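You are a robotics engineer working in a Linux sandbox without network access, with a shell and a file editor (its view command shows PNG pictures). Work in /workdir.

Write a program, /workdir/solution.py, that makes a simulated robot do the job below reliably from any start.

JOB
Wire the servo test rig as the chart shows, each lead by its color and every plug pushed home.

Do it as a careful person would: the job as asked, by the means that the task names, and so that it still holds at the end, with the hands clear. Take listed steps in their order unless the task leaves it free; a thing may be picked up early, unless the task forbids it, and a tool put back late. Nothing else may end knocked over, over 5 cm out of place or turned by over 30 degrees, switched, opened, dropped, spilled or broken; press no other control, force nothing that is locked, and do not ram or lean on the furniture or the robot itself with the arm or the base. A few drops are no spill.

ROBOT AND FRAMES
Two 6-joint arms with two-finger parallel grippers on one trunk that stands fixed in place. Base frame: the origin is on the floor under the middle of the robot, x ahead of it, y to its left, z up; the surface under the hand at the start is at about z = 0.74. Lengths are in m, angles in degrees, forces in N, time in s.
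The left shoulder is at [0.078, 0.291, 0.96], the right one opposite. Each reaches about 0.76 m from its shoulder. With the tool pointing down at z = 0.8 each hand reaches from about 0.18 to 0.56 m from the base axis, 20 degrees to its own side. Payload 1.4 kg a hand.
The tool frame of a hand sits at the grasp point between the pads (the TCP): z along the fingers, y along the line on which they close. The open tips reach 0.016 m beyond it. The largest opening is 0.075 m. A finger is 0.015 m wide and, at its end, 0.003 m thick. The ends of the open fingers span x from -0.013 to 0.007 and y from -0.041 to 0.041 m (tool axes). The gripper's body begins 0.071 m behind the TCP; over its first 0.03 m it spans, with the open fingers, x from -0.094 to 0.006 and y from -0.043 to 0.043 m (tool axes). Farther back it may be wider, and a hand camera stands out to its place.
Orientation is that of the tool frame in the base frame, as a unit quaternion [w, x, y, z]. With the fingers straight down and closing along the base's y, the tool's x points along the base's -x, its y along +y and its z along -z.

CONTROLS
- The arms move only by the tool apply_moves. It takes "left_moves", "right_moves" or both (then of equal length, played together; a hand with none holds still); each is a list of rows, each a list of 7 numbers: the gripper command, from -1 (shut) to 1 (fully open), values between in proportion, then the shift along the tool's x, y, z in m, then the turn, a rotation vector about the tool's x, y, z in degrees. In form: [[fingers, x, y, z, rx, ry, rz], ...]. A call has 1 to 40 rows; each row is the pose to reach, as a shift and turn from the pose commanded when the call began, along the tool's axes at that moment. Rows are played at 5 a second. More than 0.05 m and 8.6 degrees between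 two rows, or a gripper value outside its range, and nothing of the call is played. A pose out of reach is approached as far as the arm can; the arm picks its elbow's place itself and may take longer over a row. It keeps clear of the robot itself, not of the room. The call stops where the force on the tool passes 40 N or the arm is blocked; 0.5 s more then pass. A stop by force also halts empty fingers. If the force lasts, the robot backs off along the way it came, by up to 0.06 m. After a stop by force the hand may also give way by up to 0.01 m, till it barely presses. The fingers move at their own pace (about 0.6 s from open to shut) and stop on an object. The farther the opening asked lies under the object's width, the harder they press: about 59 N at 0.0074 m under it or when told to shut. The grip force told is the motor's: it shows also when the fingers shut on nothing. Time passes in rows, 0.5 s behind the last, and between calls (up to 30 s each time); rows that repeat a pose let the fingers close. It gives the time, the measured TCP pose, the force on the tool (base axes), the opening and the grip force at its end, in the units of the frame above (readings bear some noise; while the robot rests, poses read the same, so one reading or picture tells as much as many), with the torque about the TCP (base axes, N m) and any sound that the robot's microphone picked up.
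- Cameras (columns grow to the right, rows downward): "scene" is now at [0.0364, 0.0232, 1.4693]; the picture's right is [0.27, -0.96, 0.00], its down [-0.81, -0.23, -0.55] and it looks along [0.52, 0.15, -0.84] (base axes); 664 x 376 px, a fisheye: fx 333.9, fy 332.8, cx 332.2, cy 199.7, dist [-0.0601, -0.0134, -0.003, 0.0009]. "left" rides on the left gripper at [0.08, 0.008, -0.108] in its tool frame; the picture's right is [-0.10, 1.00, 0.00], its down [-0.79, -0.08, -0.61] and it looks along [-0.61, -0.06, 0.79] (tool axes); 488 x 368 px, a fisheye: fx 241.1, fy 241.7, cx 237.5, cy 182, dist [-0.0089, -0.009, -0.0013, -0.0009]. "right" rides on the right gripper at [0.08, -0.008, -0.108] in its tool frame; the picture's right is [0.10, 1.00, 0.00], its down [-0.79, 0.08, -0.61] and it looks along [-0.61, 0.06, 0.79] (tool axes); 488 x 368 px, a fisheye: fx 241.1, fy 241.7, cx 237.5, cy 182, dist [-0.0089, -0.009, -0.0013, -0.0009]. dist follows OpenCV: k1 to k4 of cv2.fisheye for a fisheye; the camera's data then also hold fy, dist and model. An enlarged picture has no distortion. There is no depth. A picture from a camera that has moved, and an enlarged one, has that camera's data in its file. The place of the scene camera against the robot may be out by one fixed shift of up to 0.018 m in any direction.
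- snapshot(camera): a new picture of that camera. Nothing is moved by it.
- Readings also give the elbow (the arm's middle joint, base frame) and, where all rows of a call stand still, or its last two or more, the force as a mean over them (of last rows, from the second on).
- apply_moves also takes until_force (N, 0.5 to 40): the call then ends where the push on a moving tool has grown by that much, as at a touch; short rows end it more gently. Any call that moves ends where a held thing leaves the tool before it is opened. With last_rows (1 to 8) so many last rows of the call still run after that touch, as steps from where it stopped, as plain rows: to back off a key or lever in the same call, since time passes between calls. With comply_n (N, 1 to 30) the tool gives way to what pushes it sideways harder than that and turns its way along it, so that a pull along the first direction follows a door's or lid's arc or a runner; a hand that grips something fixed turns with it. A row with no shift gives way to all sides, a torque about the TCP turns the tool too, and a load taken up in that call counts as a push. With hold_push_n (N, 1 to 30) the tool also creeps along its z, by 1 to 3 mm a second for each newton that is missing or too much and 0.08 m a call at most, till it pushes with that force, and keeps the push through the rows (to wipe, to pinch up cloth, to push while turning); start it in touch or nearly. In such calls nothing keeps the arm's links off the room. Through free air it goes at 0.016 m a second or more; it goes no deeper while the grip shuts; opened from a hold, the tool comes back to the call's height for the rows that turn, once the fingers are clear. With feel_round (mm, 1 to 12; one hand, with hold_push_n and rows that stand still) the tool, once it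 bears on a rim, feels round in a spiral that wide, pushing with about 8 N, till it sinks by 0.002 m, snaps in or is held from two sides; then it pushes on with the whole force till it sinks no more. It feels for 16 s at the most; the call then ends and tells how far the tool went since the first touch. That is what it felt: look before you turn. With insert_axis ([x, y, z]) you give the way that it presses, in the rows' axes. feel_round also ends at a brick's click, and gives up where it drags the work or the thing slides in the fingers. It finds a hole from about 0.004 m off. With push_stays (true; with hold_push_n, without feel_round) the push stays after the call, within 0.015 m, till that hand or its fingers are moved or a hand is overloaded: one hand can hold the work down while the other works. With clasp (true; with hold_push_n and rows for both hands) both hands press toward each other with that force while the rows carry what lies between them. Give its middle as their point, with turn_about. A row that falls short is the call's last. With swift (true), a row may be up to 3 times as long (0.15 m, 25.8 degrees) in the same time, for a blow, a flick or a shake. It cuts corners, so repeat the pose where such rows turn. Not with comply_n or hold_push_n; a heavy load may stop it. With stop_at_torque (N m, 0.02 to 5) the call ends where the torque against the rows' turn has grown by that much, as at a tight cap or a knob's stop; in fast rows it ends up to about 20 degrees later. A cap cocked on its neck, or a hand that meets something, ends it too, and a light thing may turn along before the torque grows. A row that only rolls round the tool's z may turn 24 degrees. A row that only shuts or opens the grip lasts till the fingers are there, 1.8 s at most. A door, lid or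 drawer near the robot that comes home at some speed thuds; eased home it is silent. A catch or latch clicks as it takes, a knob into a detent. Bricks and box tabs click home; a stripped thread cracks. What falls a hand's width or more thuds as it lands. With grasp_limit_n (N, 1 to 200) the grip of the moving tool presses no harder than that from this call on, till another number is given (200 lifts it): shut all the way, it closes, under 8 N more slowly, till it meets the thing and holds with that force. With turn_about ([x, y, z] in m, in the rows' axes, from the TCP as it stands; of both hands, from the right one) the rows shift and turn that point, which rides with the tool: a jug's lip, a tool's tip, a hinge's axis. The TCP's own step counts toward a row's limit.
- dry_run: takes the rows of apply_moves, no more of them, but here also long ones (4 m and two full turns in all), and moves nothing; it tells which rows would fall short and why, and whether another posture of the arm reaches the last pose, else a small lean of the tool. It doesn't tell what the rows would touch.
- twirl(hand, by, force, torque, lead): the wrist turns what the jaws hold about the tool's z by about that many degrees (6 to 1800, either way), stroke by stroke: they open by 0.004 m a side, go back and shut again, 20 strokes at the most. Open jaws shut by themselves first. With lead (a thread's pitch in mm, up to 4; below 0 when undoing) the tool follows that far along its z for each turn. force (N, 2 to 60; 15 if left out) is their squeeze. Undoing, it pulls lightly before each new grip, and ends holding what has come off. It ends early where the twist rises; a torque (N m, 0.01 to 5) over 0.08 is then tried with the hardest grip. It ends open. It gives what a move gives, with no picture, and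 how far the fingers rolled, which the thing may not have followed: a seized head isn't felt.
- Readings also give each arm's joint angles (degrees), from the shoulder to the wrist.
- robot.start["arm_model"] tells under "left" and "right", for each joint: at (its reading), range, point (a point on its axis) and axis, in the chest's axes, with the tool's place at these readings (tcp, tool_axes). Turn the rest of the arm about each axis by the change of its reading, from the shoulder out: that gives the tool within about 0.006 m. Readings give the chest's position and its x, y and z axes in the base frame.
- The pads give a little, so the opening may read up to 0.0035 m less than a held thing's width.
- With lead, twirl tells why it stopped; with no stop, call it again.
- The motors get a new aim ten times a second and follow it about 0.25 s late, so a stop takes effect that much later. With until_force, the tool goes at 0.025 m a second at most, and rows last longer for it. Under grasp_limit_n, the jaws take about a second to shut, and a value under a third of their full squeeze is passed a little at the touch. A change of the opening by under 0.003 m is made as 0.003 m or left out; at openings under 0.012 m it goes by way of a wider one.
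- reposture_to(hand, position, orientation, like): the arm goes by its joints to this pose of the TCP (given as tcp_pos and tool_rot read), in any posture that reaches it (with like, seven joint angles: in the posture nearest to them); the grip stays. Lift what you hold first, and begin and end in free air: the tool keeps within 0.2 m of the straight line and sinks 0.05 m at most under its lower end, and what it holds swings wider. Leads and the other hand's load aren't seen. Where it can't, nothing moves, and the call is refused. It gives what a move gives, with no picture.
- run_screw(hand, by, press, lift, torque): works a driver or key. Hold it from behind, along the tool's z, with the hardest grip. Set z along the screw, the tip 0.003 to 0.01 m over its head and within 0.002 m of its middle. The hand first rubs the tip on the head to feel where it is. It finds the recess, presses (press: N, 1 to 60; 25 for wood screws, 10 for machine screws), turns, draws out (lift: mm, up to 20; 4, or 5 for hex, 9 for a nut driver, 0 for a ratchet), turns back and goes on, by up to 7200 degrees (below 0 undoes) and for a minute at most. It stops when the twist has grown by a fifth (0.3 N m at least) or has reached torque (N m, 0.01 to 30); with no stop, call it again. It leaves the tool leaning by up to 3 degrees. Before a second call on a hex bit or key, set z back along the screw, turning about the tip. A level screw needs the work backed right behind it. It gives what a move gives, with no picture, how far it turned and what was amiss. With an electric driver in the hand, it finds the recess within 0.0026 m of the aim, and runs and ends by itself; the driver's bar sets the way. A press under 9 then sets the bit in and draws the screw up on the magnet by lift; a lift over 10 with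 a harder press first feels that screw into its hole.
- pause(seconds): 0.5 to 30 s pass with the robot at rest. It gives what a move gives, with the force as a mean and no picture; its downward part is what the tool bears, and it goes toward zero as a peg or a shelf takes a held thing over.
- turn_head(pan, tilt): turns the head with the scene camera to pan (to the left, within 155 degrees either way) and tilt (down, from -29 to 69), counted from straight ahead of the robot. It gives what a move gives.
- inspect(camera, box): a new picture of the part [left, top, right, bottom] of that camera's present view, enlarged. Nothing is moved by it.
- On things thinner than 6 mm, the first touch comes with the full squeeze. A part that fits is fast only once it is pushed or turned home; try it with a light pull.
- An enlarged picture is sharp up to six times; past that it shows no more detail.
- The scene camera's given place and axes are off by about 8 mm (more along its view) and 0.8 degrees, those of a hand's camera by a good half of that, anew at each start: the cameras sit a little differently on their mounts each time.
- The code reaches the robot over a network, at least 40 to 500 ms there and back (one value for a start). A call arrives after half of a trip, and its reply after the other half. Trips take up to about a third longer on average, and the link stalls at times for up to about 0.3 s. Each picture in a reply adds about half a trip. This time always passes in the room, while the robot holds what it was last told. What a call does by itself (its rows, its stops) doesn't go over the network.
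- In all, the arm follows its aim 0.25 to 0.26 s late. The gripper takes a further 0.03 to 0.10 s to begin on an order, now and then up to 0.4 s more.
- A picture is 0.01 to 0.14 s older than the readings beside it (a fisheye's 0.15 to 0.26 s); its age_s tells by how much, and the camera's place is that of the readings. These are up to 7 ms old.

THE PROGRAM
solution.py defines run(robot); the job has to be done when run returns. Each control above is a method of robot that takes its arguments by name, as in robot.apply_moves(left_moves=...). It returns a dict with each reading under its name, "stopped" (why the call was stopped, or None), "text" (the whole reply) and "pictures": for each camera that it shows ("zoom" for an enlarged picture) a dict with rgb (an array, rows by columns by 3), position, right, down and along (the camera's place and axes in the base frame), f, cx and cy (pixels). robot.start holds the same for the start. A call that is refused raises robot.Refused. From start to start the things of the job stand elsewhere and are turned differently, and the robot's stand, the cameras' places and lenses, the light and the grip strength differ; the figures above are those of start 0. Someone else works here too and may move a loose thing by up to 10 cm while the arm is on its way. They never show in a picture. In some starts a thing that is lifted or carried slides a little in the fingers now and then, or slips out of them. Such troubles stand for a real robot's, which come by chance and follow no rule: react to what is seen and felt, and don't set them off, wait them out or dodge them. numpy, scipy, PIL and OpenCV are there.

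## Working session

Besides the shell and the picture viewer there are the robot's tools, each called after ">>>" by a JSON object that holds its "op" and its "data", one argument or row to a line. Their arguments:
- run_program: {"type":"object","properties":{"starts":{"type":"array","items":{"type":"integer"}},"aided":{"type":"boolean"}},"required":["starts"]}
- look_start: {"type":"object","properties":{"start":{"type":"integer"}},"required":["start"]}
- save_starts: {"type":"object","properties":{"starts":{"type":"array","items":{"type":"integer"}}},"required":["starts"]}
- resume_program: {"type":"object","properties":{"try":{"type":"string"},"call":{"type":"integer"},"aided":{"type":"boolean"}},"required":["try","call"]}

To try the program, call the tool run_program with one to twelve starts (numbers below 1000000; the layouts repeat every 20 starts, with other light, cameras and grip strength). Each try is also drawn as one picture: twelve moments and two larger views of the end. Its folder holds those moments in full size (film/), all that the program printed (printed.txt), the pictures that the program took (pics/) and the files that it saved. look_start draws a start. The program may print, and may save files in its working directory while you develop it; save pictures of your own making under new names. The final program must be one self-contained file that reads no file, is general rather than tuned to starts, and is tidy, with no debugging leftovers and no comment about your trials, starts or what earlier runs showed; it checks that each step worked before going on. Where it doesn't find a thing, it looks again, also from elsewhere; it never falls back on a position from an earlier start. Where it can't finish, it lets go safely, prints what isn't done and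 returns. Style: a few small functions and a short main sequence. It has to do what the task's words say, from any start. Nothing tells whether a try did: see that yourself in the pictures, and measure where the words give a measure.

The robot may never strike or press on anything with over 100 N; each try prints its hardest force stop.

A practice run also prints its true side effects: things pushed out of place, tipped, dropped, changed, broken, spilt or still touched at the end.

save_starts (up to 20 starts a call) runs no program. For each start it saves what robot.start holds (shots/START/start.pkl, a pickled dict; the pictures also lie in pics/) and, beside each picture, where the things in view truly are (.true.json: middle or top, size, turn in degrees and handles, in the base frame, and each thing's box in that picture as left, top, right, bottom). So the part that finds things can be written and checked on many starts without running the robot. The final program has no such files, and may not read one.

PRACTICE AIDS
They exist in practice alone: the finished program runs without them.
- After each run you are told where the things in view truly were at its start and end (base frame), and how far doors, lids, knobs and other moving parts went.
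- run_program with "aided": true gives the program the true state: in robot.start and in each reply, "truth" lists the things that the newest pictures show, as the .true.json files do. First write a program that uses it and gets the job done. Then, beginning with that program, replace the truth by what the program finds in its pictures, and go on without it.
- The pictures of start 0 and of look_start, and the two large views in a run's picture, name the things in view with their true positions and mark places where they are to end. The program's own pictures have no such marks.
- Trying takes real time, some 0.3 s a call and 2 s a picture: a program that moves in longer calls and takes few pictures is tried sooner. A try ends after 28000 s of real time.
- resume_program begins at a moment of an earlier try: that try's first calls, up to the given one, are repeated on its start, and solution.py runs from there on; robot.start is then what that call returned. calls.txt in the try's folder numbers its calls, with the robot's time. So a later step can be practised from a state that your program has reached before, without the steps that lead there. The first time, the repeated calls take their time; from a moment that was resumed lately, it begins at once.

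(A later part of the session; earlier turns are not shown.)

```bash
cd /workdir && cat src/h_plan.py src/z_dev.py; cat toy.py
```

```text
# ---------------------------------------------------------------- ways to move a lead

def ends_of(site, colour):
    """This lead's loose plugs from left to right."""
    return sorted((plug for plug in site.loose if plug.colour == colour), key=lambda plug: -site.local(plug.pose)[1])


def partner_of(site, plug):
    return next((other for other in ends_of(site, plug.colour) if other is not plug), None)


def failed(site, plug):
    """How often it has failed to move this plug from where it lies."""
    return sum(other.colour == plug.colour and apart(other.pose, plug.pose) < 0.025 for other in site.failures)


def crowding(site, place, colour, wanted):
    """How much less room than is wanted the other leads leave a plug here."""
    return max(wanted - site.room(place, set(CHART) - {colour}), 0)


def on_table(site, x, y, turn=0.0):
    return site.rig @ step(x, y, LYING_Z - SOCKET_Z, rz=turn)


def can_hold(site, arm, place, hold):
    """Whether an arm can take a plug here, even if it lies a little otherwise than it seems to."""
    others = [step(*shift) @ place @ step(rz=turn) @ hold for shift, turn in (
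        ((0, 0, 0.055), 0), ((-0.012, 0.005, 0), 0.1), ((-0.012, -0.005, 0), -0.1))]
    return site.clears(place @ hold) and arm.reaches(place @ hold, *others)


def takers(site, socket):
    """The arms that can press a plug into this socket, the best first; after many setbacks, the other one."""
    home = site.home(socket)
    needed = [step(x, y, z) @ home @ HOLD for x, z in ((0.012, 0), (0, 0.055), (-0.08, 0.015)) for y in (-0.01, 0.01)]
    arms = [arm for arm in site.arms if arm.reaches(*needed, *over_table(site, arm, socket))]
    arms.sort(key=lambda arm: abs(arm.bearing(home)))
    return arms[::-1] if site.setbacks[COLOUR_OF[socket]] // 4 % 2 else arms


def must_hang(site, plug, goal):
    """Whether the lead has to be hoisted: its other end is neither in a socket nor lies handy near the goal."""
    partner = partner_of(site, plug)
    if site.seated & set(CHART[plug.colour]):
        return False
    return partner is None or failed(site, partner) >= 3 or apart(partner.pose, goal) > 0.24


def side_of(site, plug):
    """1 if the cable bends to this plug's left, else -1. Where that is in doubt, both are tried in turn."""
    partner, turns = partner_of(site, plug), (-1) ** site.resets[plug.colour]
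    if partner is None:
        return turns
    return (1 if (inv(plug.pose) @ partner.pose)[1, 3] > 0 else -1) * (turns if failed(site, partner) >= 3 else 1)


def touchdowns(site, colour, y, side):
    """How far aside of y a hanging lead's other end may touch down, with a cost for what it would lie on."""
    return sorted((10 * crowding(site, on_table(site, -0.13, y + side * lies, side * 0.5), colour, 0.04)
                   + abs(aside - 0.11) / 2 + (abs(y + side * lies) > 0.55), side * aside)
                  for aside, lies in ((0.06, 0.075), (0.09, 0.09), (0.12, 0.105), (0.16, 0.14), (0.2, 0.175)))


def can_land(site, arm, spot, aside):
    """Whether the arm can lay a lead out so, without turning its other end towards the table's edge."""
    poses = landing(site, arm, spot, aside)
    return arm.reaches(*poses) and all(-0.7 < np.sign(aside) * heading(tool @ inv(leaning(0))) < 0.3 for tool in poses)


def touchdown(site, arm, colour, spot, side):
    """The best of the touchdowns that this arm can make, or None."""
    options = touchdowns(site, colour, site.local(spot)[1], side)
    return next((option for option in options if can_land(site, arm, spot, option[1])), None)


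def free_spots(site, plug, y):
    """Poses near y to lay this plug at, with their costs, the best first: on bare table, within its cable's reach."""
    others = [other.pose for other in site.loose if other is not plug]
    ends = [site.home(socket) for socket in site.seated & set(CHART[plug.colour])]
    spots = []
    for place in product((-0.075, -0.095, -0.125, -0.155), np.arange(-0.54, 0.541, 0.02)):
        spot = on_table(site, *place)
        cost = apart(spot, on_table(site, -0.095, y)) + 10 * crowding(site, spot, plug.colour, 0.03)
        if must_hang(site, plug, spot):
            cost += 0.02 + 0.3 * touchdowns(site, plug.colour, place[1], side_of(site, plug))[0][0]
        else:
            cost += 3 * max(0.02 - site.room(spot, [plug.colour]), 0)
        if all(apart(spot, other) > 0.05 for other in others) and all(apart(spot, end) < 0.3 for end in ends):
            spots += [(cost + 0.05 * abs(turn), spot @ step(rz=turn)) for turn in (0, 0.5, -0.5, 1, -1, 1.5, -1.5)]
    return sorted(spots, key=lambda entry: entry[0])[:600]


def transfer(site, plug, y, arms):
    """Lay a plug near y, so that one of these arms can then pick it up for plugging in."""
    spots, side, ways = free_spots(site, plug, y), side_of(site, plug), []
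    usable = cache(lambda index: any(can_hold(site, arm, spots[index][1], HOLD) for arm in arms))
    for arm, (rank, hold) in product(site.arms, enumerate(HOLDS)):
        for index, (cost, spot) in enumerate(spots if can_hold(site, arm, plug.pose, hold) else []):
            hangs = must_hang(site, plug, spot)
            if hangs and hold[0, 0] > 0 or not usable(index) or not can_hold(site, arm, spot, hold):
                continue
            down = touchdown(site, arm, plug.colour, spot, side) if hangs else (0, 0)
            if down:
                ways.append((cost + 0.03 * rank + 0.03 * abs(arm.bearing(plug.pose)), arm, hold, spot, down[1]))
                break
    if not ways:
        raise DeadEnd(f"no hand can move the {plug.colour} plug")
    _, arm, hold, spot, aside = sorted(ways, key=lambda way: way[0])[failed(site, plug) % len(ways)]
    dev_print('TRANSFER', plug.colour, site.local(plug.pose) * 1000, '->', site.local(spot) * 1000, round(np.degrees(heading(spot))), arm.side, [h is hold for h in HOLDS].index(True), aside)  # DEV
    with site.using(arm):
        pick(arm, plug, hold)
        bring(site, arm, plug, spot, aside, step(z=0.012) @ spot @ arm.hold)


def bring(site, arm, plug, spot, aside, goal):
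    """Take a plug that was just picked to a goal over this spot; with a touchdown aside, by way of a hoist."""
    if not aside:
        return carry(site, arm, goal)
    partner = partner_of(site, plug)
    site.resets[plug.colour] += partner is None or failed(site, partner) >= 3
    hoist(site, arm, (partner or plug).pose)
    site.forget(plug.colour)
    land(site, arm, spot, aside)
    arm.move(goal, stride=0.02)


def direct_way(site, plug, socket):
    """The cost, arm and touchdown for taking a plug straight to its socket, or None."""
    spot = on_table(site, -0.095, SOCKET_Y[socket])
    for arm in takers(site, socket):
        if can_hold(site, arm, plug.pose, HOLD):
            hangs = must_hang(site, plug, site.home(socket))
            down = touchdown(site, arm, plug.colour, spot, side_of(site, plug)) if hangs else (0, 0)
            if down:
                return down[0], arm, down[1]
    return None


def wire(site, plug, socket):
    """Bring a plug into its socket, or to where the socket's arm can take it."""
    site.begun, way = plug.colour, direct_way(site, plug, socket)
    if way is None or failed(site, plug) % 3 == 2:
        return transfer(site, plug, SOCKET_Y[socket], takers(site, socket))
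    _, arm, aside = way
    dev_print('WIRE', plug.colour, site.local(plug.pose) * 1000, '->', socket, arm.side, 'bearing', round(np.degrees(arm.bearing(site.home(socket)))), aside)  # DEV
    with site.using(arm):
        pick(arm, plug, HOLD)
        bring(site, arm, plug, on_table(site, -0.095, SOCKET_Y[socket]), aside, over_table(site, arm, socket)[0])
        plug_in(site, arm, socket)


def rewire(site, plug, socket):
    """Pull a plug out and put it in anew. If its lead's other end is loose, the lead is laid out anew on the way."""
    other, spot = sum(CHART[plug.colour]) - socket, on_table(site, -0.095, SOCKET_Y[socket])
    side = np.sign(other - socket) * -(-1) ** site.resets[plug.colour]
    for arm in takers(site, socket)[:1]:
        dev_print('PRESS', plug.colour, socket, arm.side)  # DEV
        with site.using(arm):
            pull_out(site, arm, socket)
            if other not in site.seated:
                down = touchdown(site, arm, plug.colour, spot, side) or (0, side * 0.06)
                site.resets[plug.colour] += 1
                hoist(site, arm, spot)
                site.forget(plug.colour)
                land(site, arm, spot, down[1])
            plug_in(site, arm, socket)


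def clear_stretch(site, colour):
    """A stretch of this lead's cable that lies by itself, far from its plugs; given as a plug's pose along it."""
    cells, stretches = site.MAP[site.distance[colour] == 0][:, :2], []
    for middle in cells[::3]:
        round_about = cells[norm(cells - middle, axis=1) < 0.016]
        if len(round_about) > 10 and -0.27 < middle[0] < -0.07:
            (across, along), axes = np.linalg.eigh(np.cov(round_about.T))
            cable = Plug(colour, on_table(site, *round_about.mean(0), np.arctan2(axes[1, 1], axes[0, 1])), 1)
            far = min([apart(cable.pose, plug.pose) for plug in ends_of(site, colour)], default=0)
            if across < along / 8:
                stretches.append((10 * crowding(site, cable.pose, colour, 0.025) - far + failed(site, cable) / 10, cable))
    return min(stretches, key=lambda entry: entry[0], default=(0, None))[1]


def shake_out(site, cable, y):
    """Lift a lead whose plugs cannot be taken by its cable, and let it down on the barest stretch of table near y."""
    def cost(side):
        return abs(side - y) / 10 + sum(crowding(site, on_table(site, -0.14, side + reach), cable.colour, 0.06)
                                        for reach in (-0.14, -0.07, 0, 0, 0.07, 0.14))

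    spots = [on_table(site, -0.14, side) for side in sorted(np.arange(-0.42, 0.43, 0.02), key=cost)]
    arms = sorted(site.arms, key=lambda arm: abs(arm.bearing(cable.pose)))
    for hold, arm, flip in product((HOLDS[1], HOLDS[4]), arms, (0, np.pi)):
        if can_hold(site, arm, cable.pose @ step(rz=flip), hold):
            for spot in spots:
                if can_hold(site, arm, spot, hold) and can_land(site, arm, spot, 0):
                    dev_print('SHAKE', cable.colour, site.local(cable.pose) * 1000, '->', site.local(spot) * 1000, arm.side)  # DEV
                    with site.using(arm):
                        pinch(arm, cable._replace(pose=cable.pose @ step(rz=flip)), hold)
                        hoist(site, arm, cable.pose)
                        site.forget(cable.colour)
                        land(site, arm, spot, 0)
                        return arm.move(step(z=0.012) @ spot @ hold)
    raise DeadEnd(f"no hand can take the {cable.colour} cable")


# ---------------------------------------------------------------- what to do next

Step = namedtuple("Step", "cost action plug target")


def span_of(site, colour):
    """The least and the greatest y of a lead's loose plugs."""
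    sides = [site.local(plug.pose)[1] for plug in ends_of(site, colour)]
    return np.array([min(sides), max(sides)])


def untouched(site):
    """The leads that lie on the table with neither end in a socket, from right to left."""
    leads = [colour for colour in CHART if ends_of(site, colour) and not site.seated & set(CHART[colour])]
    return sorted(leads, key=lambda colour: span_of(site, colour).mean())


def covers(site, colour):
    """How far other leads reach under where this one will lie."""
    left, right = SOCKET_Y[list(CHART[colour])] + (0.02, -0.02)
    spans = [span_of(site, other) + (-0.02, 0.02) for other in untouched(site) if other != colour]
    return sum(max(min(left, high) - max(right, low), 0) for low, high in spans)


def parking(site, colour):
    """Where a lead's plugs go, outer first, if it is the outermost, has to wait, and lies in another's way."""
    row = untouched(site)
    way = (row[-1:] == [colour]) - (row[:1] == [colour])
    edge = max((way * SOCKET_Y[socket] for other in row if other != colour for socket in CHART[other]), default=0)
    if edge < 0.3 or covers(site, colour) < 0.02 or min(way * span_of(site, colour)) > edge + 0.05:
        return []
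    *outer, inner = ends_of(site, colour)[::way]
    if outer and way * site.local(outer[0].pose)[1] > edge + 0.12:
        return [(inner, way * (edge + 0.08)), (outer[0], way * (edge + 0.19))]
    return [(plug, way * (edge + 0.16)) for plug in outer] + [(inner, way * (edge + 0.08))]


def urgency(site, colour):
    """Finish what is begun; then make room at the table's ends; then take the lead that covers least."""
    if colour == site.begun or site.seated & set(CHART[colour]):
        rank = 0
    elif colour not in untouched(site):
        rank = 4
    elif parking(site, colour):
        rank = 1
    else:
        trip = abs(SOCKET_Y[list(CHART[colour])].mean() - span_of(site, colour).mean())
        rank = 2 + 10 * covers(site, colour) + 2 * trip
    return rank + site.setbacks[colour] // 8 * 3


def wiring(site, colour):
    """A step for each loose plug of a lead. The end that has farther to go leads, so that the cable makes no loop."""
    sockets = [socket for socket in CHART[colour] if socket not in site.seated]
    for plug, socket in zip(ends_of(site, colour), sockets):
        trails = (SOCKET_Y[sockets].mean() > span_of(site, colour).mean()) != (socket == sockets[0])
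        way = direct_way(site, plug, socket)
        if must_hang(site, plug, site.home(socket)):
            yield Step(0.05 * trails + (way[0] if way else 0.25) + 4 * crowding(site, plug.pose, colour, 0.03),
                       wire, plug, socket)
        else:
            yield Step(0.7 * trails, wire, plug, socket)


def steps_for(site, colour):
    """What can be done for a lead: move a loose plug; failing that, take it by a seated one or by its cable."""
    seated = site.seated & set(CHART[colour])
    steps = [Step(0.9 if socket in site.wired else -1, rewire, Plug(colour, site.home(socket), 1), socket)
             for socket in seated if len(seated) == 1 or socket not in site.wired]
    parked = [] if colour == site.begun or colour not in untouched(site) else parking(site, colour)
    steps += [Step(0.5 * order, partial(transfer, arms=site.arms), *move) for order, move in enumerate(parked)]
    steps += [] if parked else wiring(site, colour)
    if not seated and all(failed(site, one.plug) >= 3 for one in steps) and (cable := clear_stretch(site, colour)):
        steps.append(Step(0.9, shake_out, cable, parked[0][1] if parked else SOCKET_Y[list(CHART[colour])].mean()))
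    return steps


def next_step(site):
    for colour in sorted({COLOUR_OF[socket] for socket in site.undone}, key=lambda colour: urgency(site, colour)):
        steps = steps_for(site, colour) if site.setbacks[colour] < 24 else []
        if steps:
            return min(steps, key=lambda one: one.cost + failed(site, one.plug) // 3)
    return None


def wire_rig(site):
    """Look, take a step and look again, till every plug is home; gives the sockets where that is not so."""
    for steps_left in range(90, -1, -1):
        dev_step(site)  # DEV
        site.survey(site.scene_views())
        if site.undone and not site.loose:
            site.survey(site.hand_views())
        todo = next_step(site) if steps_left else None
        if todo is None:
            return site.undone
        try:
            todo.action(site, todo.plug, todo.target)
        except Setback as setback:
            dev_print('SETBACK', todo.plug.colour, setback)  # DEV
            site.setbacks[todo.plug.colour] += 1
            site.failures += [todo.plug] * setback.weight
        if sum(site.setbacks.values()) > 14 or steps_left < 45: return site.undone  # DEV


def run(robot):
    try:
        undone = wire_rig(Site(robot))
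    except Setback as setback:
        print("Not done:", setback)
        return
    for socket in undone:
        print(f"Not done: no {COLOUR_OF[socket]} plug is home in socket {socket + 1} from the left")
    if not undone:
        print("All twelve plugs have snapped home and are seen in their sockets.")


# DEV helpers
import pickle, time
np.set_printoptions(precision=2, suppress=True, linewidth=200)
DEV = dict(views=[], tag='')
LOG = []
U = np.array([1000, 1000, 1000, 57.3, 57.3, 57.3])
def dev_print(*a):
    if not LOG: LOG.append(open('log.txt', 'w'))
    print(*a, file=LOG[0], flush=True)
def dev_move(arm):
    r = arm.reply
    extra = [l for l in r['text'].split('\n') if not l.startswith(('left_', 'right_', 'chest', 'head', 'time_s', 'left joints', 'right joints', 'stops so'))]
    if extra: dev_print('   !!', arm.side, r['time_s'], extra)
    DEV['time'] = r['time_s']
def dev_view(arm, view):
    view.n = len(DEV['views'])
    d = dict(view.__dict__); d['rgb'] = cv2.imencode('.jpg', view.rgb.astype(np.uint8), [cv2.IMWRITE_JPEG_QUALITY, 98, cv2.IMWRITE_JPEG_SAMPLING_FACTOR, cv2.IMWRITE_JPEG_SAMPLING_FACTOR_444])[1]
    if arm is not None: d.update(side=arm.side, mount=arm.mount, zero=arm.zero_error, truth=arm.reply.get('truth'))
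    d['tag'] = DEV['tag']; d['rig'] = DEV.get('rig'); d['time'] = DEV.get('time')
    DEV['views'].append(d)
def dev_plug(view, colour, plug, kind, score, share):
    dev_print('   %s #%d %s score %.2f share %.2f' % (kind, view.n, colour, score, share), plug[:3, 3] * 1000, as_step(step(rz=-heading(plug)) @ plug)[3:5] * 57.3, '%.1f' % np.degrees(heading(plug)))
    if view.n < len(DEV['views']): DEV['views'][view.n].update(plug=plug, colour=colour, kind=kind, dev=view.dev)
def dev_rig(view, rig, colour, plug, socket):
    if view.n < len(DEV['views']): DEV['views'][view.n].update(seen=rig, plug=plug, colour=colour, kind='rig', socket=socket)
def dev_approach(arm, want, way, back):
    DEV.setdefault('appr', []).append((arm.side, DEV.get('time'), want, way, back, arm.q_aim, arm.q, arm.opening))
def dev_truth(arm, colour, plug):
    ts = [t for t in arm.reply.get('truth') or [] if t['name'] == colour + ' plug']
    if ts:
        t = min(ts, key=lambda t: norm(plug[:3, 3] - t['centre']))
        dev_print('   truth', np.array(t['centre']) * 1000, t['yaw'] + 90, t['tilt'], 'believed', transform(plug, ((PIN_LENGTH[colour] - SLEEVE_LENGTH) / 2, 0, 0)) * 1000)
def dev_step(site):
    dev_print('STEP t', DEV.get('time'), 'view', len(DEV['views']), 'wired', sorted(site.wired))
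def dev_dump(): pickle.dump(DEV['views'], open('views.pkl', 'wb')); pickle.dump(DEV.get('appr'), open('appr.pkl', 'wb'))
_run = run
def run(robot):
    try:
        _run(robot)
    finally:
        dev_print('END t', DEV.get('time'))
        dev_dump()
def dev_hang(site, arm, spot, aside, above):
    dev_print('   LAND', arm.side, site.local(spot) * 1000, 'aside', round(aside * 1000), 'heading', round(np.degrees(heading(above @ inv(leaning(20 + 125 * HANG))))))
from devlib import *
import re,time
def site_of(run,first=None):
    k=int(run.split('start')[1]); V=load(run)
    ids=[int(n) for n in re.findall(r'STEP t \S+ view (\d+)',open(f'/workdir/runs/{run}/log.txt').read())]
    i=ids[0] if first is None else first
    s=Site.__new__(Site); r=Fake(k%20); s.robot=r; s.arms=[Arm(r,'left'),Arm(r,'right')]
    for a in s.arms: a.zero_error=[v for v in V if getattr(v,'side',None)==a.side][-1].zero
    s.seated,s.wired,s.loose=set(),set(),[]; s.setbacks,s.cleared,s.failures,s.begun=Counter(),Counter(),[],None
    s.rig=V[i].rig; s.survey(V[i:i+3]); return s
if __name__=='__main__':
  for run in sys.argv[1:]:
    s=site_of(run); out=[]; st={}
    def move(plug,place):
        s.loose=[p for p in s.loose if p is not plug]
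        for j,p in enumerate(s.loose):
            if p.colour==plug.colour and apart(p.pose,place)>0.24:
                d=(p.pose-place)[:3,3]; q=place[:3,3]+d/norm(d)*0.24; q[2]=LYING_Z; q[0]=s.rig[0,3]-0.15
                s.loose[j]=Plug(p.colour,step(*q,rz=np.sign(d[1])*0.7),1)
    def pick(site,arm,plug,hold): st['plug']=plug; arm.hold=hold; st['h']=[h is hold for h in HOLDS].index(True)
    def carry(site,arm,goal,h):
        p=st['plug']; spot=step(z=-0.012)@goal@inv(arm.hold); move(p,spot); s.loose.append(Plug(p.colour,spot,1))
        out.append('%s%d %s %d>%d,%d/%d'%(arm.side[0],st['h'],p.colour[0].upper(),s.local(p.pose)[1]*100,s.local(spot)[1]*100,s.local(spot)[0]*100,np.degrees(heading(spot))))
    def plug_in(site,arm,socket,h):
        p=st['plug']; move(p,s.home(socket)); s.seated.add(socket); s.wired.add(socket); out.append('%s:%s%d(%d)'%(arm.side[0],p.colour[0].upper(),socket,np.degrees(arm.bearing(s.home(socket)))))
    S.pick,S.carry,S.plug_in,S.let_go=pick,carry,plug_in,lambda *a:None
    t=time.time(); print(run,round(s.rig[1,3],2),len(s.loose),end=': ')
    for _ in range(40):
        n=next_step(s)
        if n is None: break
        try: n.action(s,n.plug,n.target)
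        except Setback as e: out.append('!'+n.plug.colour); s.setbacks[n.plug.colour]+=1; s.failures.append(n.plug)
    print('; '.join(out),'|',len(s.wired),'%.0fs'%(time.time()-t),flush=True)
```

```bash
cd /workdir && cat src/c_view.py src/d_cal.py src/e_plug.py
```

```text
# ---------------------------------------------------------------- pictures

def camera_pose(picture):
    axes = np.transpose([picture["right"], picture["down"], picture["along"]])
    return pose(Rotation.from_matrix(axes).as_matrix(), picture["position"])


class View:
    """An enlarged (undistorted) picture with its camera's pose."""

    def __init__(self, picture, camera, table):
        self.rgb = picture["rgb"].astype(np.float32)
        self.f, self.centre = picture["f"], np.array([picture["cx"], picture["cy"]])
        self.camera, self.table = camera, table

    def project(self, frame, points):
        p = transform(inv(self.camera) @ frame, points)
        return p[..., :2] / np.maximum(p[..., 2:], 1e-3) * self.f + self.centre

    def sample(self, image, frame, points):
        """The image's values at these points; NaN outside of it."""
        uv = self.project(frame, points).reshape(len(points), -1, 2).astype(np.float32)
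        values = cv2.remap(image, uv, None, cv2.INTER_LINEAR, borderValue=(np.nan,) * 4)
        return values.reshape(points.shape[:-1] + image.shape[2:])

    def outline(self, frame, solids):
        """How much of each pixel these convex solids cover."""
        mask = np.zeros(self.rgb.shape[:2], np.uint8)
        for corners in solids:
            hull = cv2.convexHull((self.project(frame, corners) * 16).clip(-1e6, 1e6).astype(np.int32))
            cv2.fillConvexPoly(mask, hull, 1, cv2.LINE_8, 4)
        return mask


def zoom(robot, name, camera, point, half_angle):
    """An enlarged picture round a point, from a camera with this pose."""
    lens = robot.start["pictures"][name]
    x, y, z = transform(inv(camera), point)
    ray = np.array([x, y]) * np.arctan2(np.hypot(x, y), z) / np.hypot(x, y)
    middle, half = ray * lens["f"] + (lens["cx"], lens["cy"]), np.radians(half_angle) * lens["f"]
    size = np.array(lens["rgb"].shape[1::-1])
    middle = np.clip(middle, half, size - half)
    return robot.inspect(camera=name, box=[int(v) for v in (*middle - half, *middle + half)])["pictures"]["zoom"]


def table_colour(views, rig):
    x, y = grid(np.arange(-0.28, -0.04, 0.004), np.arange(-0.5, 0.5, 0.004))
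    points = np.dstack([x, y, 0 * x + TABLE_Z - SOCKET_Z])
    return np.nanpercentile([view.sample(view.rgb, rig, points) for view in views], 60, axis=(0, 1, 2))


def finger_solids(width):
    """Both fingers as convex pieces in the tool's frame."""
    rings = [[(x, y, z) for x in (front, FINGER_BACK) for y in (width / 2, width / 2 + thick)]
             for z, front, thick in FINGER]
    return [np.array(a + b) * (1, side, 1) for a, b in zip(rings, rings[1:]) for side in (1, -1)]


# ---------------------------------------------------------------- finding the rig

def rig_edges():
    """Short pieces of the plates' and holes' outlines: middle, way from light to dark, half length, socket."""
    pieces = []
    for socket, (y, hole) in enumerate(zip(SOCKET_Y, HOLES)):
        for axis in (0, 1):
            along, half = np.eye(3)[2 - axis], PLATE[1 - axis] / 2 - 0.001
            for out in (np.eye(3)[1 + axis], -np.eye(3)[1 + axis]):
                pieces += [((0, y, 0) + out * PLATE[axis] + along * s, out, half, socket) for s in (-half, half)]
                pieces.append(((0, y, 0) + out * hole[axis], -out,
                               0.0007 if hole == BARREL else hole[1 - axis] - 0.001, socket))
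    return [np.array(column) for column in zip(*pieces)]


EDGES = rig_edges()


def match_plates(view, rig, guesses, reach, hidden=None):
    """Slide the pattern of plates over the picture; gives the best of the guesses, shifted to fit."""
    n = int(reach * 1000)
    z, y = grid(np.arange(-14 - n, 15 + n) / 1000, np.arange(-360 - n, 361 + n) / 1000)
    pattern = np.zeros(y.shape, np.float32)
    for middle, hole in zip(SOCKET_Y, HOLES):
        for (w, h), value in ((np.add(PLATE, 0.003), -1), (PLATE, 1), (hole, -1)):
            pattern[(abs(y - middle) < w) & (abs(z) < h)] = value
    pattern[pattern > 0] = (pattern < 0).sum() / (pattern > 0).sum()
    light = np.log(view.rgb.min(2) + 12)
    if hidden is not None:
        light[hidden > 0] = np.nan
    best = (-np.inf, rig)
    for guess in guesses:
        front = view.sample(light, rig @ guess, np.dstack([0 * y, y, z]))
        known = np.isfinite(front).astype(np.float32)
        front = np.nan_to_num(front)
        front = np.clip(front - cv2.blur(front, (15, 15)) / (cv2.blur(known, (15, 15)) + 1e-3), -0.25, 0.25)
        score = cv2.matchTemplate(front * known, pattern[n:-n, n:-n], cv2.TM_CCORR)
        _, top, _, (col, row) = cv2.minMaxLoc(score)
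        if top > best[0]:
            best = (top, rig @ guess @ step(0, (col - n) / 1000, (row - n) / 1000))
    return best[1]


def find_edges(view, rig, reach, hidden):
    """For each piece of outline: whether it shows, and how far off it lies."""
    middle, out, half, socket = EDGES
    across = np.arange(-reach - 0.0006, reach + 0.00061, 0.0001)
    along = np.cross(out, (1, 0, 0))[:, None] * half[:, None, None] * np.linspace(-1, 1, 9)[:, None]
    points = (middle[:, None] + out[:, None] * across[:, None])[:, :, None] + along[:, None]
    rgb = view.sample(view.rgb, rig, points)
    light = np.where(np.isin(socket, (STOP_IN, STOP_OUT))[:, None, None], rgb[..., 2], rgb[..., 0])
    seen = np.isfinite(light).all((1, 2))
    if hidden is not None:
        seen &= view.sample(hidden.astype(np.float32), rig, points[:, len(across) // 2]).sum(1) == 0
    light = np.nan_to_num(light)
    fall = -7.5 * gaussian_filter1d(light, 3, axis=1, order=1) / (light.max((1, 2), keepdims=True) + 12)
    fall = np.sort(fall, axis=2)[:, :, :7].mean(2)
    peak = fall[:, 6:-6].argmax(1) + 6
    before, top, after = (fall[np.arange(len(fall)), peak + k] for k in (-1, 0, 1))
    offset = across[peak] + 0.00005 * (before - after) / np.minimum(before - 2 * top + after, -1e-9)
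    return seen & (top > 0.03) & (top >= before) & (top >= after), offset


def fit_rig(view, rig, doubt, reaches, hidden=None):
    """The rig's pose that fits the plates' edges, and the number of edges that agree with it.
    doubt: how far off the given pose may be, in metres and radians."""
    middle, out = EDGES[:2]
    pivot = step(y=np.clip((inv(rig) @ view.camera)[1, 3], -0.34, 0.34))
    spread = np.r_[np.repeat(doubt, 3), 0.0002]

    def moved(x):
        return rig @ pivot @ step(*x[:6]) @ inv(pivot)

    def misses(x):
        back = inv(moved(x))
        eye = transform(back, view.camera[:3, 3])
        rays = transform(back, found) - eye
        return ((eye - rays * eye[0] / rays[:, :1] - middle[seen]) * out[seen]).sum(1) - x[6]

    x = np.zeros(7)
    for reach in reaches:
        seen, offset = find_edges(view, moved(x), reach, hidden)
        found = transform(moved(x), (middle + out * offset[:, None])[seen])
        x = minimised(lambda v: softened(np.r_[misses(v) * 5 / reach, v / spread]), x, spread)
    dev_print('   rig fit', view.n, (abs(misses(x)) < reach / 3).sum(), seen.sum(), 'med %.3f bias %.2f' % (np.median([*abs(misses(x)), 0]) * 1000, x[6] * 1000), x[:6] * U)  # DEV
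    return moved(x), int((abs(misses(x)) < reach / 3).sum())


def sight_rig(view, rig, reach, hidden, least):
    """The rig's pose in a hand camera's view, sought so far round the given one; None if too few edges show."""
    pivot = step(y=(inv(rig) @ view.camera)[1, 3])
    guesses = [pivot @ step(x=x, rx=roll) @ inv(pivot)
               for x in np.arange(-reach, reach + 0.001, 0.005) for roll in np.linspace(-3, 3, 7) * reach]
    rig = match_plates(view, rig, guesses, reach + 0.005, hidden)
    rig, count = fit_rig(view, rig, (reach / 2, 2 * reach), (0.004, 0.003, 0.002, 0.001, 0.001), hidden)
    return rig if count >= least else None


def locate_rig(view):
    """The rig's pose in the scene camera's view, starting from the blue motor controller; and how many edges agree."""
    x, y = grid(np.arange(0.4, 0.75, 0.002), np.arange(-0.35, 0.55, 0.002))
    top = np.nan_to_num(view.sample(view.rgb, np.eye(4), np.dstack([x, y, 0 * x + SOCKET_Z + 0.025])))
    blue = np.float32((top[..., 2] > 1.5 * top[..., 0] + 5) & (top[..., 2] > 1.15 * top[..., 1]))
    _, _, _, (col, row) = cv2.minMaxLoc(cv2.GaussianBlur(cv2.blur(blue, (80, 35)), (0, 0), 3))
    rig = step(x[row, col] - 0.025, y[row, col] - SOCKET_Y[MOTOR_SENSOR], SOCKET_Z)
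    for shares, turns in ((np.arange(-0.08, 0.081, 0.008), np.arange(-10, 10.1, 0.5)),
                          (np.arange(-0.03, 0.031, 0.003), np.arange(-2, 2.1, 0.25))):
        ray = inv(rig)[:3, :3] @ (rig[:3, 3] - view.camera[:3, 3])
        guesses = [step(*ray * share, rz=turn) for share in shares for turn in np.radians(turns)]
        rig = match_plates(view, rig, guesses, 0.035)
        rig, count = fit_rig(view, rig, (0.02, 0.015), (0.005, 0.004, 0.003, 0.002))
    return rig, count


# ---------------------------------------------------------------- calibration

def find_fingertips(arm, views):
    """Correct the camera's place on the hand by where the ends of the two dark fingers show."""
    (z0, front0, thick0), (z1, front1, thick1) = FINGER[:2]
    corners = np.array([(FINGER_BACK, thick1, z1), (FINGER_BACK, thick0, z0), (FINGER_BACK, 0, z0),
                        (front0, 0, z0), (front1, 0, z1)]) + (0, views[0].width / 2, 0)
    rim, out = [], []
    for side, k, share in product((1, -1), range(4), np.linspace(0.15, 0.85, 6)):
        a, b = corners[k:k + 2] * (1, side, 1)
        rim.append(a + share * (b - a))
        normal = side * np.cross(rim[-1] - arm.mount[:3, 3], b - a)
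        out.append(normal / norm(normal))
    lights = [np.log(cv2.GaussianBlur(view.rgb[..., 0], (0, 0), 0.8) + 8) for view in views]
    shift = np.zeros(3)
    for reach, pitch, probe in ((0.02, 0.0015, 0.001), (0.003, 0.0005, 0.0005), (0.001, 0.0002, 0.0003)):
        shifts = shift + lattice(np.eye(4), (reach,) * 3, pitch)
        pairs = np.r_[rim + probe * np.array(out), rim - probe * np.array(out)] - shifts[:, None]
        contrast = np.mean([np.subtract(*np.split(view.sample(light, view.tool, pairs), 2, axis=1)).clip(-0.2, 0.6)
                            for view, light in zip(views, lights)], axis=0)
        shift = shifts[np.nan_to_num(contrast).mean(1).argmax()]
    dev_print('   mount shift', shift * 1000, np.nanmax(contrast.mean(1)))  # DEV
    arm.mount = step(*shift) @ arm.mount


def learn_errors(arms, sightings, rig):
    """The joints' zero errors and the rig's pose that explain all sightings of the rig."""
    def unpack(x):
        return step(x[0], x[1], SOCKET_Z, rz=x[2]), dict(zip(arms, x[3:].reshape(-1, 6)))

    def misses(x):
        place, zero = unpack(x)
        out = [x[3:] / np.tile(np.radians([0.7, 0.7, 0.7, 2.5, 2.5, 2.5]), len(arms))]
        for arm, q, seen in sightings:
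            pivot = step(y=inv(seen)[1, 3])
            camera = arm.forward(q + zero[arm])[0] @ arm.mount
            out.append(as_step(inv(place @ pivot) @ camera @ seen @ pivot) / np.repeat([0.001, 0.01], 3))
        return np.concatenate(out)

    first = np.r_[rig[:2, 3], heading(rig), np.concatenate([arm.zero_error for arm in arms])]
    result = least_squares(misses, first, loss="soft_l1", max_nfev=20)
    rig, zero = unpack(result.x)
    for arm in arms:
        arm.zero_error = zero[arm]
    if len(sightings) > 6: dev_print('   learnt', rig[:3, 3] * 1000, np.degrees(heading(rig)), np.degrees(result.x[3:]).round(1), '\n', result.fun[6 * len(arms):].reshape(-1, 6).round(1))  # DEV
    return rig


def calibrate(arms, rig):
    """Let each hand look at the rig from several sides; gives the rig's pose as the arms find it."""
    sightings = []
    for arm, side in zip(arms, (1, -1)):
        views, inner, outer = [], side * 0.06, np.clip(rig[1, 3] + side * 0.25, -0.3, 0.4)
        for x, y, z, turn, lean in ((-0.12, outer, 0.06, 0, 25), (-0.13, outer, 0.05, 0.4, 15),
                                    (-0.13, outer, 0.05, -0.4, 15), (-0.19, inner, 0.08, 0, 18),
                                    (-0.12, inner, 0.05, 0, 28)):
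            goal = step(rig[0, 3] + x, y, SOCKET_Z + z, rz=turn) @ leaning(lean)
            with suppress(Setback):
                arm.move(*([] if views else [step(z=0.08) @ goal]), goal)
            views.append(arm.look(arm.tool[:3, 3], 36))
        with suppress(Setback):
            arm.move(step(z=0.08) @ goal)
        arm.park()
        find_fingertips(arm, views)
        for view in views:
            view.camera = arm.forward(view.q + arm.zero_error)[0] @ arm.mount
            view.tool = view.camera @ inv(arm.mount)
            hidden = cv2.dilate(view.outline(view.tool, finger_solids(view.width)), np.ones((7, 7)))
            seen = sight_rig(view, rig, 0.02 if arm.zero_error.any() else 0.04, hidden, 12)
            if seen is not None:
                sightings.append((arm, view.q, inv(view.camera) @ seen))
                rig = learn_errors(arms, sightings, rig)
        arm.table = table_colour(views, rig)
    return rig


# ---------------------------------------------------------------- finding plugs

HUES = {name: np.array(hue) / norm(hue) for name, hue in dict(
    red=(0.84, 0.36, 0.41), orange=(0.81, 0.54, 0.25), white=(0.46, 0.55, 0.70), blue=(0.19, 0.40, 0.89),
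    green=(0.30, 0.79, 0.53), yellow=(0.64, 0.67, 0.34), table=(1, 1, 1)).items()}


def likeness(rgb, table, colour):
    """From 0 to 1, how much each pixel has a lead's colour; colours are taken against the table's."""
    relative = (rgb + 1) / table
    level = norm(relative, axis=-1)
    off = {name: norm(relative / level[..., None] - hue, axis=-1) for name, hue in HUES.items()}
    margin = np.min([off[name] for name in off if name != colour], axis=0) - off[colour]
    dimmest = 1.1 if colour == "white" else 0.2
    return np.float32(np.clip(0.5 + margin / 0.12, 0, 1) * np.clip(2 * level / dimmest - 1.5, 0, 1))


def layers(view, colour):
    """What plugs are sought in: the likeness to their colour, then the picture with its shadows lifted."""
    rgb = cv2.GaussianBlur(view.rgb, (0, 0), 0.8)
    return np.dstack([likeness(rgb, view.table, colour), np.sqrt(rgb + 4)])


@cache
def plug_lines(colour):
    """A plug as rounded lines: the body's edges, then the sleeve. Gives points, directions, radii."""
    half = np.array([BODY_LENGTH, BODY_WIDTH[colour], BODY_HEIGHT]) / 2 - ROUNDING
    lines = []
    for axis, count in enumerate((6, 7, 4)):
        for signs in ((1, 1), (1, -1), (-1, 1), (-1, -1)):
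            for share in np.linspace(-1, 1, 2 * count + 1)[1::2]:
                lines.append((np.insert(np.float64(signs), axis, share) * half, np.eye(3)[axis], ROUNDING))
    for share in (0.3, 0.5, 0.7, 0.85):
        point = np.array([-BODY_LENGTH / 2 - share * SLEEVE_LENGTH, 0, 0])
        radius = np.interp(share, (0, 1), SLEEVE_RADII)
        lines += [(point, np.eye(3)[0] * way, radius) for way in (1, -1)]
    return [np.array(column) for column in zip(*lines)]


def plug_outline(view, plug, colour):
    """The lines that bound the plug in this view, with their outward normals, in the plug's frame."""
    point, along, radius = plug_lines(colour)
    eye = transform(inv(plug), view.camera[:3, 3])
    out = np.cross(along, point - eye)
    out /= norm(out, axis=1, keepdims=True)
    body = radius == ROUNDING
    out[body & ((out * point).sum(1) < 0)] *= -1
    bounds = (out @ point[body].T).max(1) < (out * point).sum(1) + 1e-6
    uv = view.project(plug, point + out * (radius[:, None] + 0.0005))
    cable = view.project(plug, [(-BODY_LENGTH / 2 - s, 0, 0) for s in np.linspace(0, 0.025, 11)])
    sleeve = norm(uv[:, None] - cable, axis=2).min(1) < 0.0045 * view.f / norm(eye)
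    hull = cv2.convexHull(view.project(plug, point[body]).astype(np.float32))
    apart = np.array([-cv2.pointPolygonTest(hull, tuple(p), True) for p in uv]) > 0.0025 * view.f / norm(eye)
    keep = np.where(body, bounds & ~sleeve, apart)
    return point[keep], along[keep], radius[keep], out[keep]


def match_plug(view, image, colour, guesses, shifts, probe):
    """The best of these poses, each under all shifts, and how well its outline parts plug from ground."""
    best = (guesses[0], -1)
    for guess in guesses:
        point, _, radius, out = plug_outline(view, guess, colour)
        rim = point + out * radius[:, None]
        pairs = transform(guess, np.r_[rim - probe * out, rim + probe * out]) + shifts[:, None]
        contrast = np.nan_to_num(np.subtract(*np.split(view.sample(image, np.eye(4), pairs), 2, axis=1)))
        parted = 0.6 * contrast[..., 0] + 0.4 * np.tanh(norm(contrast[..., 1:], axis=2) / 2)
        score = np.average(parted, axis=1, weights=1 + (radius != ROUNDING))
        if score.max() > best[1]:
            best = (step(*shifts[score.argmax()]) @ guess, score.max())
    return best


def fit_plug(view, image, colour, plug, prior, doubt, reaches=(0.0015, 0.001, 0.0007)):
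    """The plug's pose that fits the edges round this one, and the share of its outline that shows.
    doubt: how far it may lie from the prior pose, along and about the prior's axes."""
    spread, eye = np.array(doubt), view.camera[:3, 3]

    def misses(x):
        back = inv(prior @ step(*x))
        normal = np.cross(along, transform(back, found) - transform(back, eye))
        normal *= np.sign((normal * out).sum(1, keepdims=True)) / norm(normal, axis=1, keepdims=True)
        return ((transform(back, eye) - point) * normal).sum(1) - radius

    x = as_step(inv(prior) @ plug)
    for reach in reaches:
        point, along, radius, out = plug_outline(view, plug, colour)
        across = np.arange(-reach - 0.001, reach + 0.00101, 0.0001)
        points = point[:, None] + out[:, None] * (radius[:, None] + across)[..., None]
        strip = points[:, :, None] + along[:, None, None] * np.linspace(-0.001, 0.001, 5)[:, None]
        like = np.nan_to_num(view.sample(image, plug, strip)[..., 0]).mean(2)
        light = np.nan_to_num(view.sample(view.rgb, plug, strip)).mean(2)
        slope = norm(gaussian_filter1d(light, 2.5, axis=1, order=1), axis=2)[:, 10:-10]
        level = gaussian_filter1d(norm(light, axis=2), 6, axis=1)[:, 10:-10] + 10
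        edge = slope / level * np.maximum(like[:, 3:-17] - like[:, 17:-3] + 0.4, 0)
        peak = edge.argmax(1)
        seen = (edge.max(1) > 0.005) & (peak > 0) & (peak < edge.shape[1] - 1)
        peak = (slope * (abs(np.arange(slope.shape[1]) - peak[:, None]) <= 4)).argmax(1)
        found = transform(plug, points[np.arange(len(peak)), peak + 10][seen])
        point, along, radius, out = point[seen], along[seen], radius[seen], out[seen]
        x = minimised(lambda v: softened(np.r_[misses(v) * 4 / reach, v / spread]), x, spread)
        plug = prior @ step(*x)
    view.dev = dict(found=found, miss=misses(x), x=x, radius=radius, point=point, out=out)  # DEV
    return plug, (abs(misses(x)) < reach / 2).sum() / len(seen)


def rough_plug(view, image, colour, plug, reach, turn):
    """The plug moved along the table, and turned by so many degrees at most, to where it matches best."""
    guesses = [step(*plug[:3, 3], rz=a) @ step(*-plug[:3, 3]) @ plug for a in np.radians(np.arange(-turn, turn + 1, 6))]
    shifts = lattice(step(rz=heading(plug)), (reach, reach, 0), reach / 15)
    return match_plug(view, image, colour, guesses, shifts, reach / 15 + 0.0005)[0]


def fine_plug(view, image, colour, rough, slants, slack):
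    """The fit to the best of these rolls and pitches of a rough pose, and its merit from 0 to 1."""
    guesses = [rough @ step(rz=turn) @ step(ry=pitch) @ step(rx=roll)
               for roll, pitch in np.radians(list(slants)) for turn in (-0.06, 0, 0.06)]
    shifts = lattice(step(rz=heading(rough)), (0.004, 0.003, 0.003), 0.001)
    guess, score = match_plug(view, image, colour, guesses, shifts, 0.001)
    prior = pose(guess[:3, :3], (*guess[:2, 3], rough[2, 3]))
    plug, share = fit_plug(view, image, colour, guess, prior, (0.005, 0.005, 0.002, slack, slack, 0.05))
    dev_plug(view, colour, plug, 'find%.2f' % slack, score, share)  # DEV
    return (score + share) / 2 - slack - 20 * max(rough[2, 3] - plug[2, 3] - 0.004, 0), plug


def find_plug(view, colour, plug):
    """The pose of a plug near this one, seen from above. It may lie aslant on a cable, or on its side."""
    image = layers(view, colour)
    rough = rough_plug(view, image, colour, plug, 0.03, 24)
    rolls = range(-45, 46, 15) if BODY_WIDTH[colour] == BODY_HEIGHT else range(-75, 91, 15)
    merit, plug = max(fine_plug(view, image, colour, rough, [(0, 0)], 0.02),
                      fine_plug(view, image, colour, step(z=0.002) @ rough, product(rolls, range(-14, 15, 7)), 0.1),
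                      key=lambda fit: fit[0])
    dev_plug(view, colour, plug, 'chosen', merit, 0)  # DEV
    if merit < 0.52:
        raise Setback(f"the {colour} plug is not where it was")
    return plug


def refind_plug(view, colour, plug, height):
    """The pose of a plug that was found here just now, seen from close by."""
    image = layers(view, colour)
    rough = rough_plug(view, image, colour, step(z=height - plug[2, 3]) @ plug, 0.008, 6)
    merit, plug = fine_plug(view, image, colour, rough, [(0, 0)], 0.02)
    if merit < 0.35:
        raise Setback(f"the {colour} plug has moved")
    return plug


def held_edges(view, colour, plug, rise):
    """How sharp a held plug's front and rear outlines are, if they lie so far above this pose's."""
    def edge(way, columns):
        corner = way * np.array([BODY_LENGTH / 2 - ROUNDING, 0, BODY_HEIGHT / 2 - ROUNDING])
        x, _, z = transform(inv(plug), view.camera[:3, 3]) - corner
        up = np.array([z, 0, -x]) / np.hypot(x, z)
        points = corner + (way * ROUNDING + rise)[:, None, None] * up + np.outer(columns, (0, 1, 0))
        light = np.nan_to_num(view.sample(view.rgb, plug, points)).mean(1)
        like = np.nan_to_num(view.sample(likeness(view.rgb, view.table, colour), plug, points)).mean(1)
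        sharp = norm(gaussian_filter1d(light, 2, axis=0, order=1), axis=1) / (norm(light, axis=1) + 30)
        return sharp, -way * gaussian_filter1d(like, 5 if way > 0 else 8, order=1)

    sharp, coloured = edge(1, np.linspace(-0.004, 0.004, 17))
    front = np.maximum(sharp - gaussian_filter1d(sharp, 10), 0) * (0.3 + 25 * np.maximum(coloured, 0))
    if PIN_LENGTH[colour] > 0.01:                # the tip of a long pin shows just above the body's edge
        front *= 0.3 + 2 * maximum_filter(np.roll(front, -13), 7) / front.max()
    beside = BODY_WIDTH[colour] / 2 - np.linspace(0.002, 0.0035, 7)
    rear = [np.multiply(*edge(-1, columns)) for columns in (beside, -beside)]
    return np.maximum([front, 20 * np.max(rear, axis=0)], 0.001)


def nodding(angle):
    """A plug's turn about its rear lower edge, the pin going down."""
    heel = step(-BODY_LENGTH / 2, 0, -BODY_HEIGHT / 2)
    return heel @ step(ry=angle) @ inv(heel)


def find_hold(views, colour, hold):
    """The tool's pose in the frame of the plug that it holds. The plug's edges are those that all views share."""
    rise = np.arange(-0.009, 0.009, 0.0001)
    edges = np.prod([held_edges(view, colour, view.tool @ inv(hold), rise) for view in views], axis=0)
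    front, rear = rise[np.argmax(edges * np.exp(-(rise / 0.006) ** 2), axis=1)]
    x, _, z = (hold @ inv(views[0].tool) @ views[0].camera)[:3, 3]
    slide = step(*np.array([z, 0, -x]) * rear / np.hypot(x, z)) @ nodding((rear - front) / 0.023)
    for view in views: view.dev = dict(found=[]); dev_plug(view, colour, view.tool @ inv(hold) @ slide, 'hold', front * 1000, rear * 1000)  # DEV
    return inv(slide) @ hold
```

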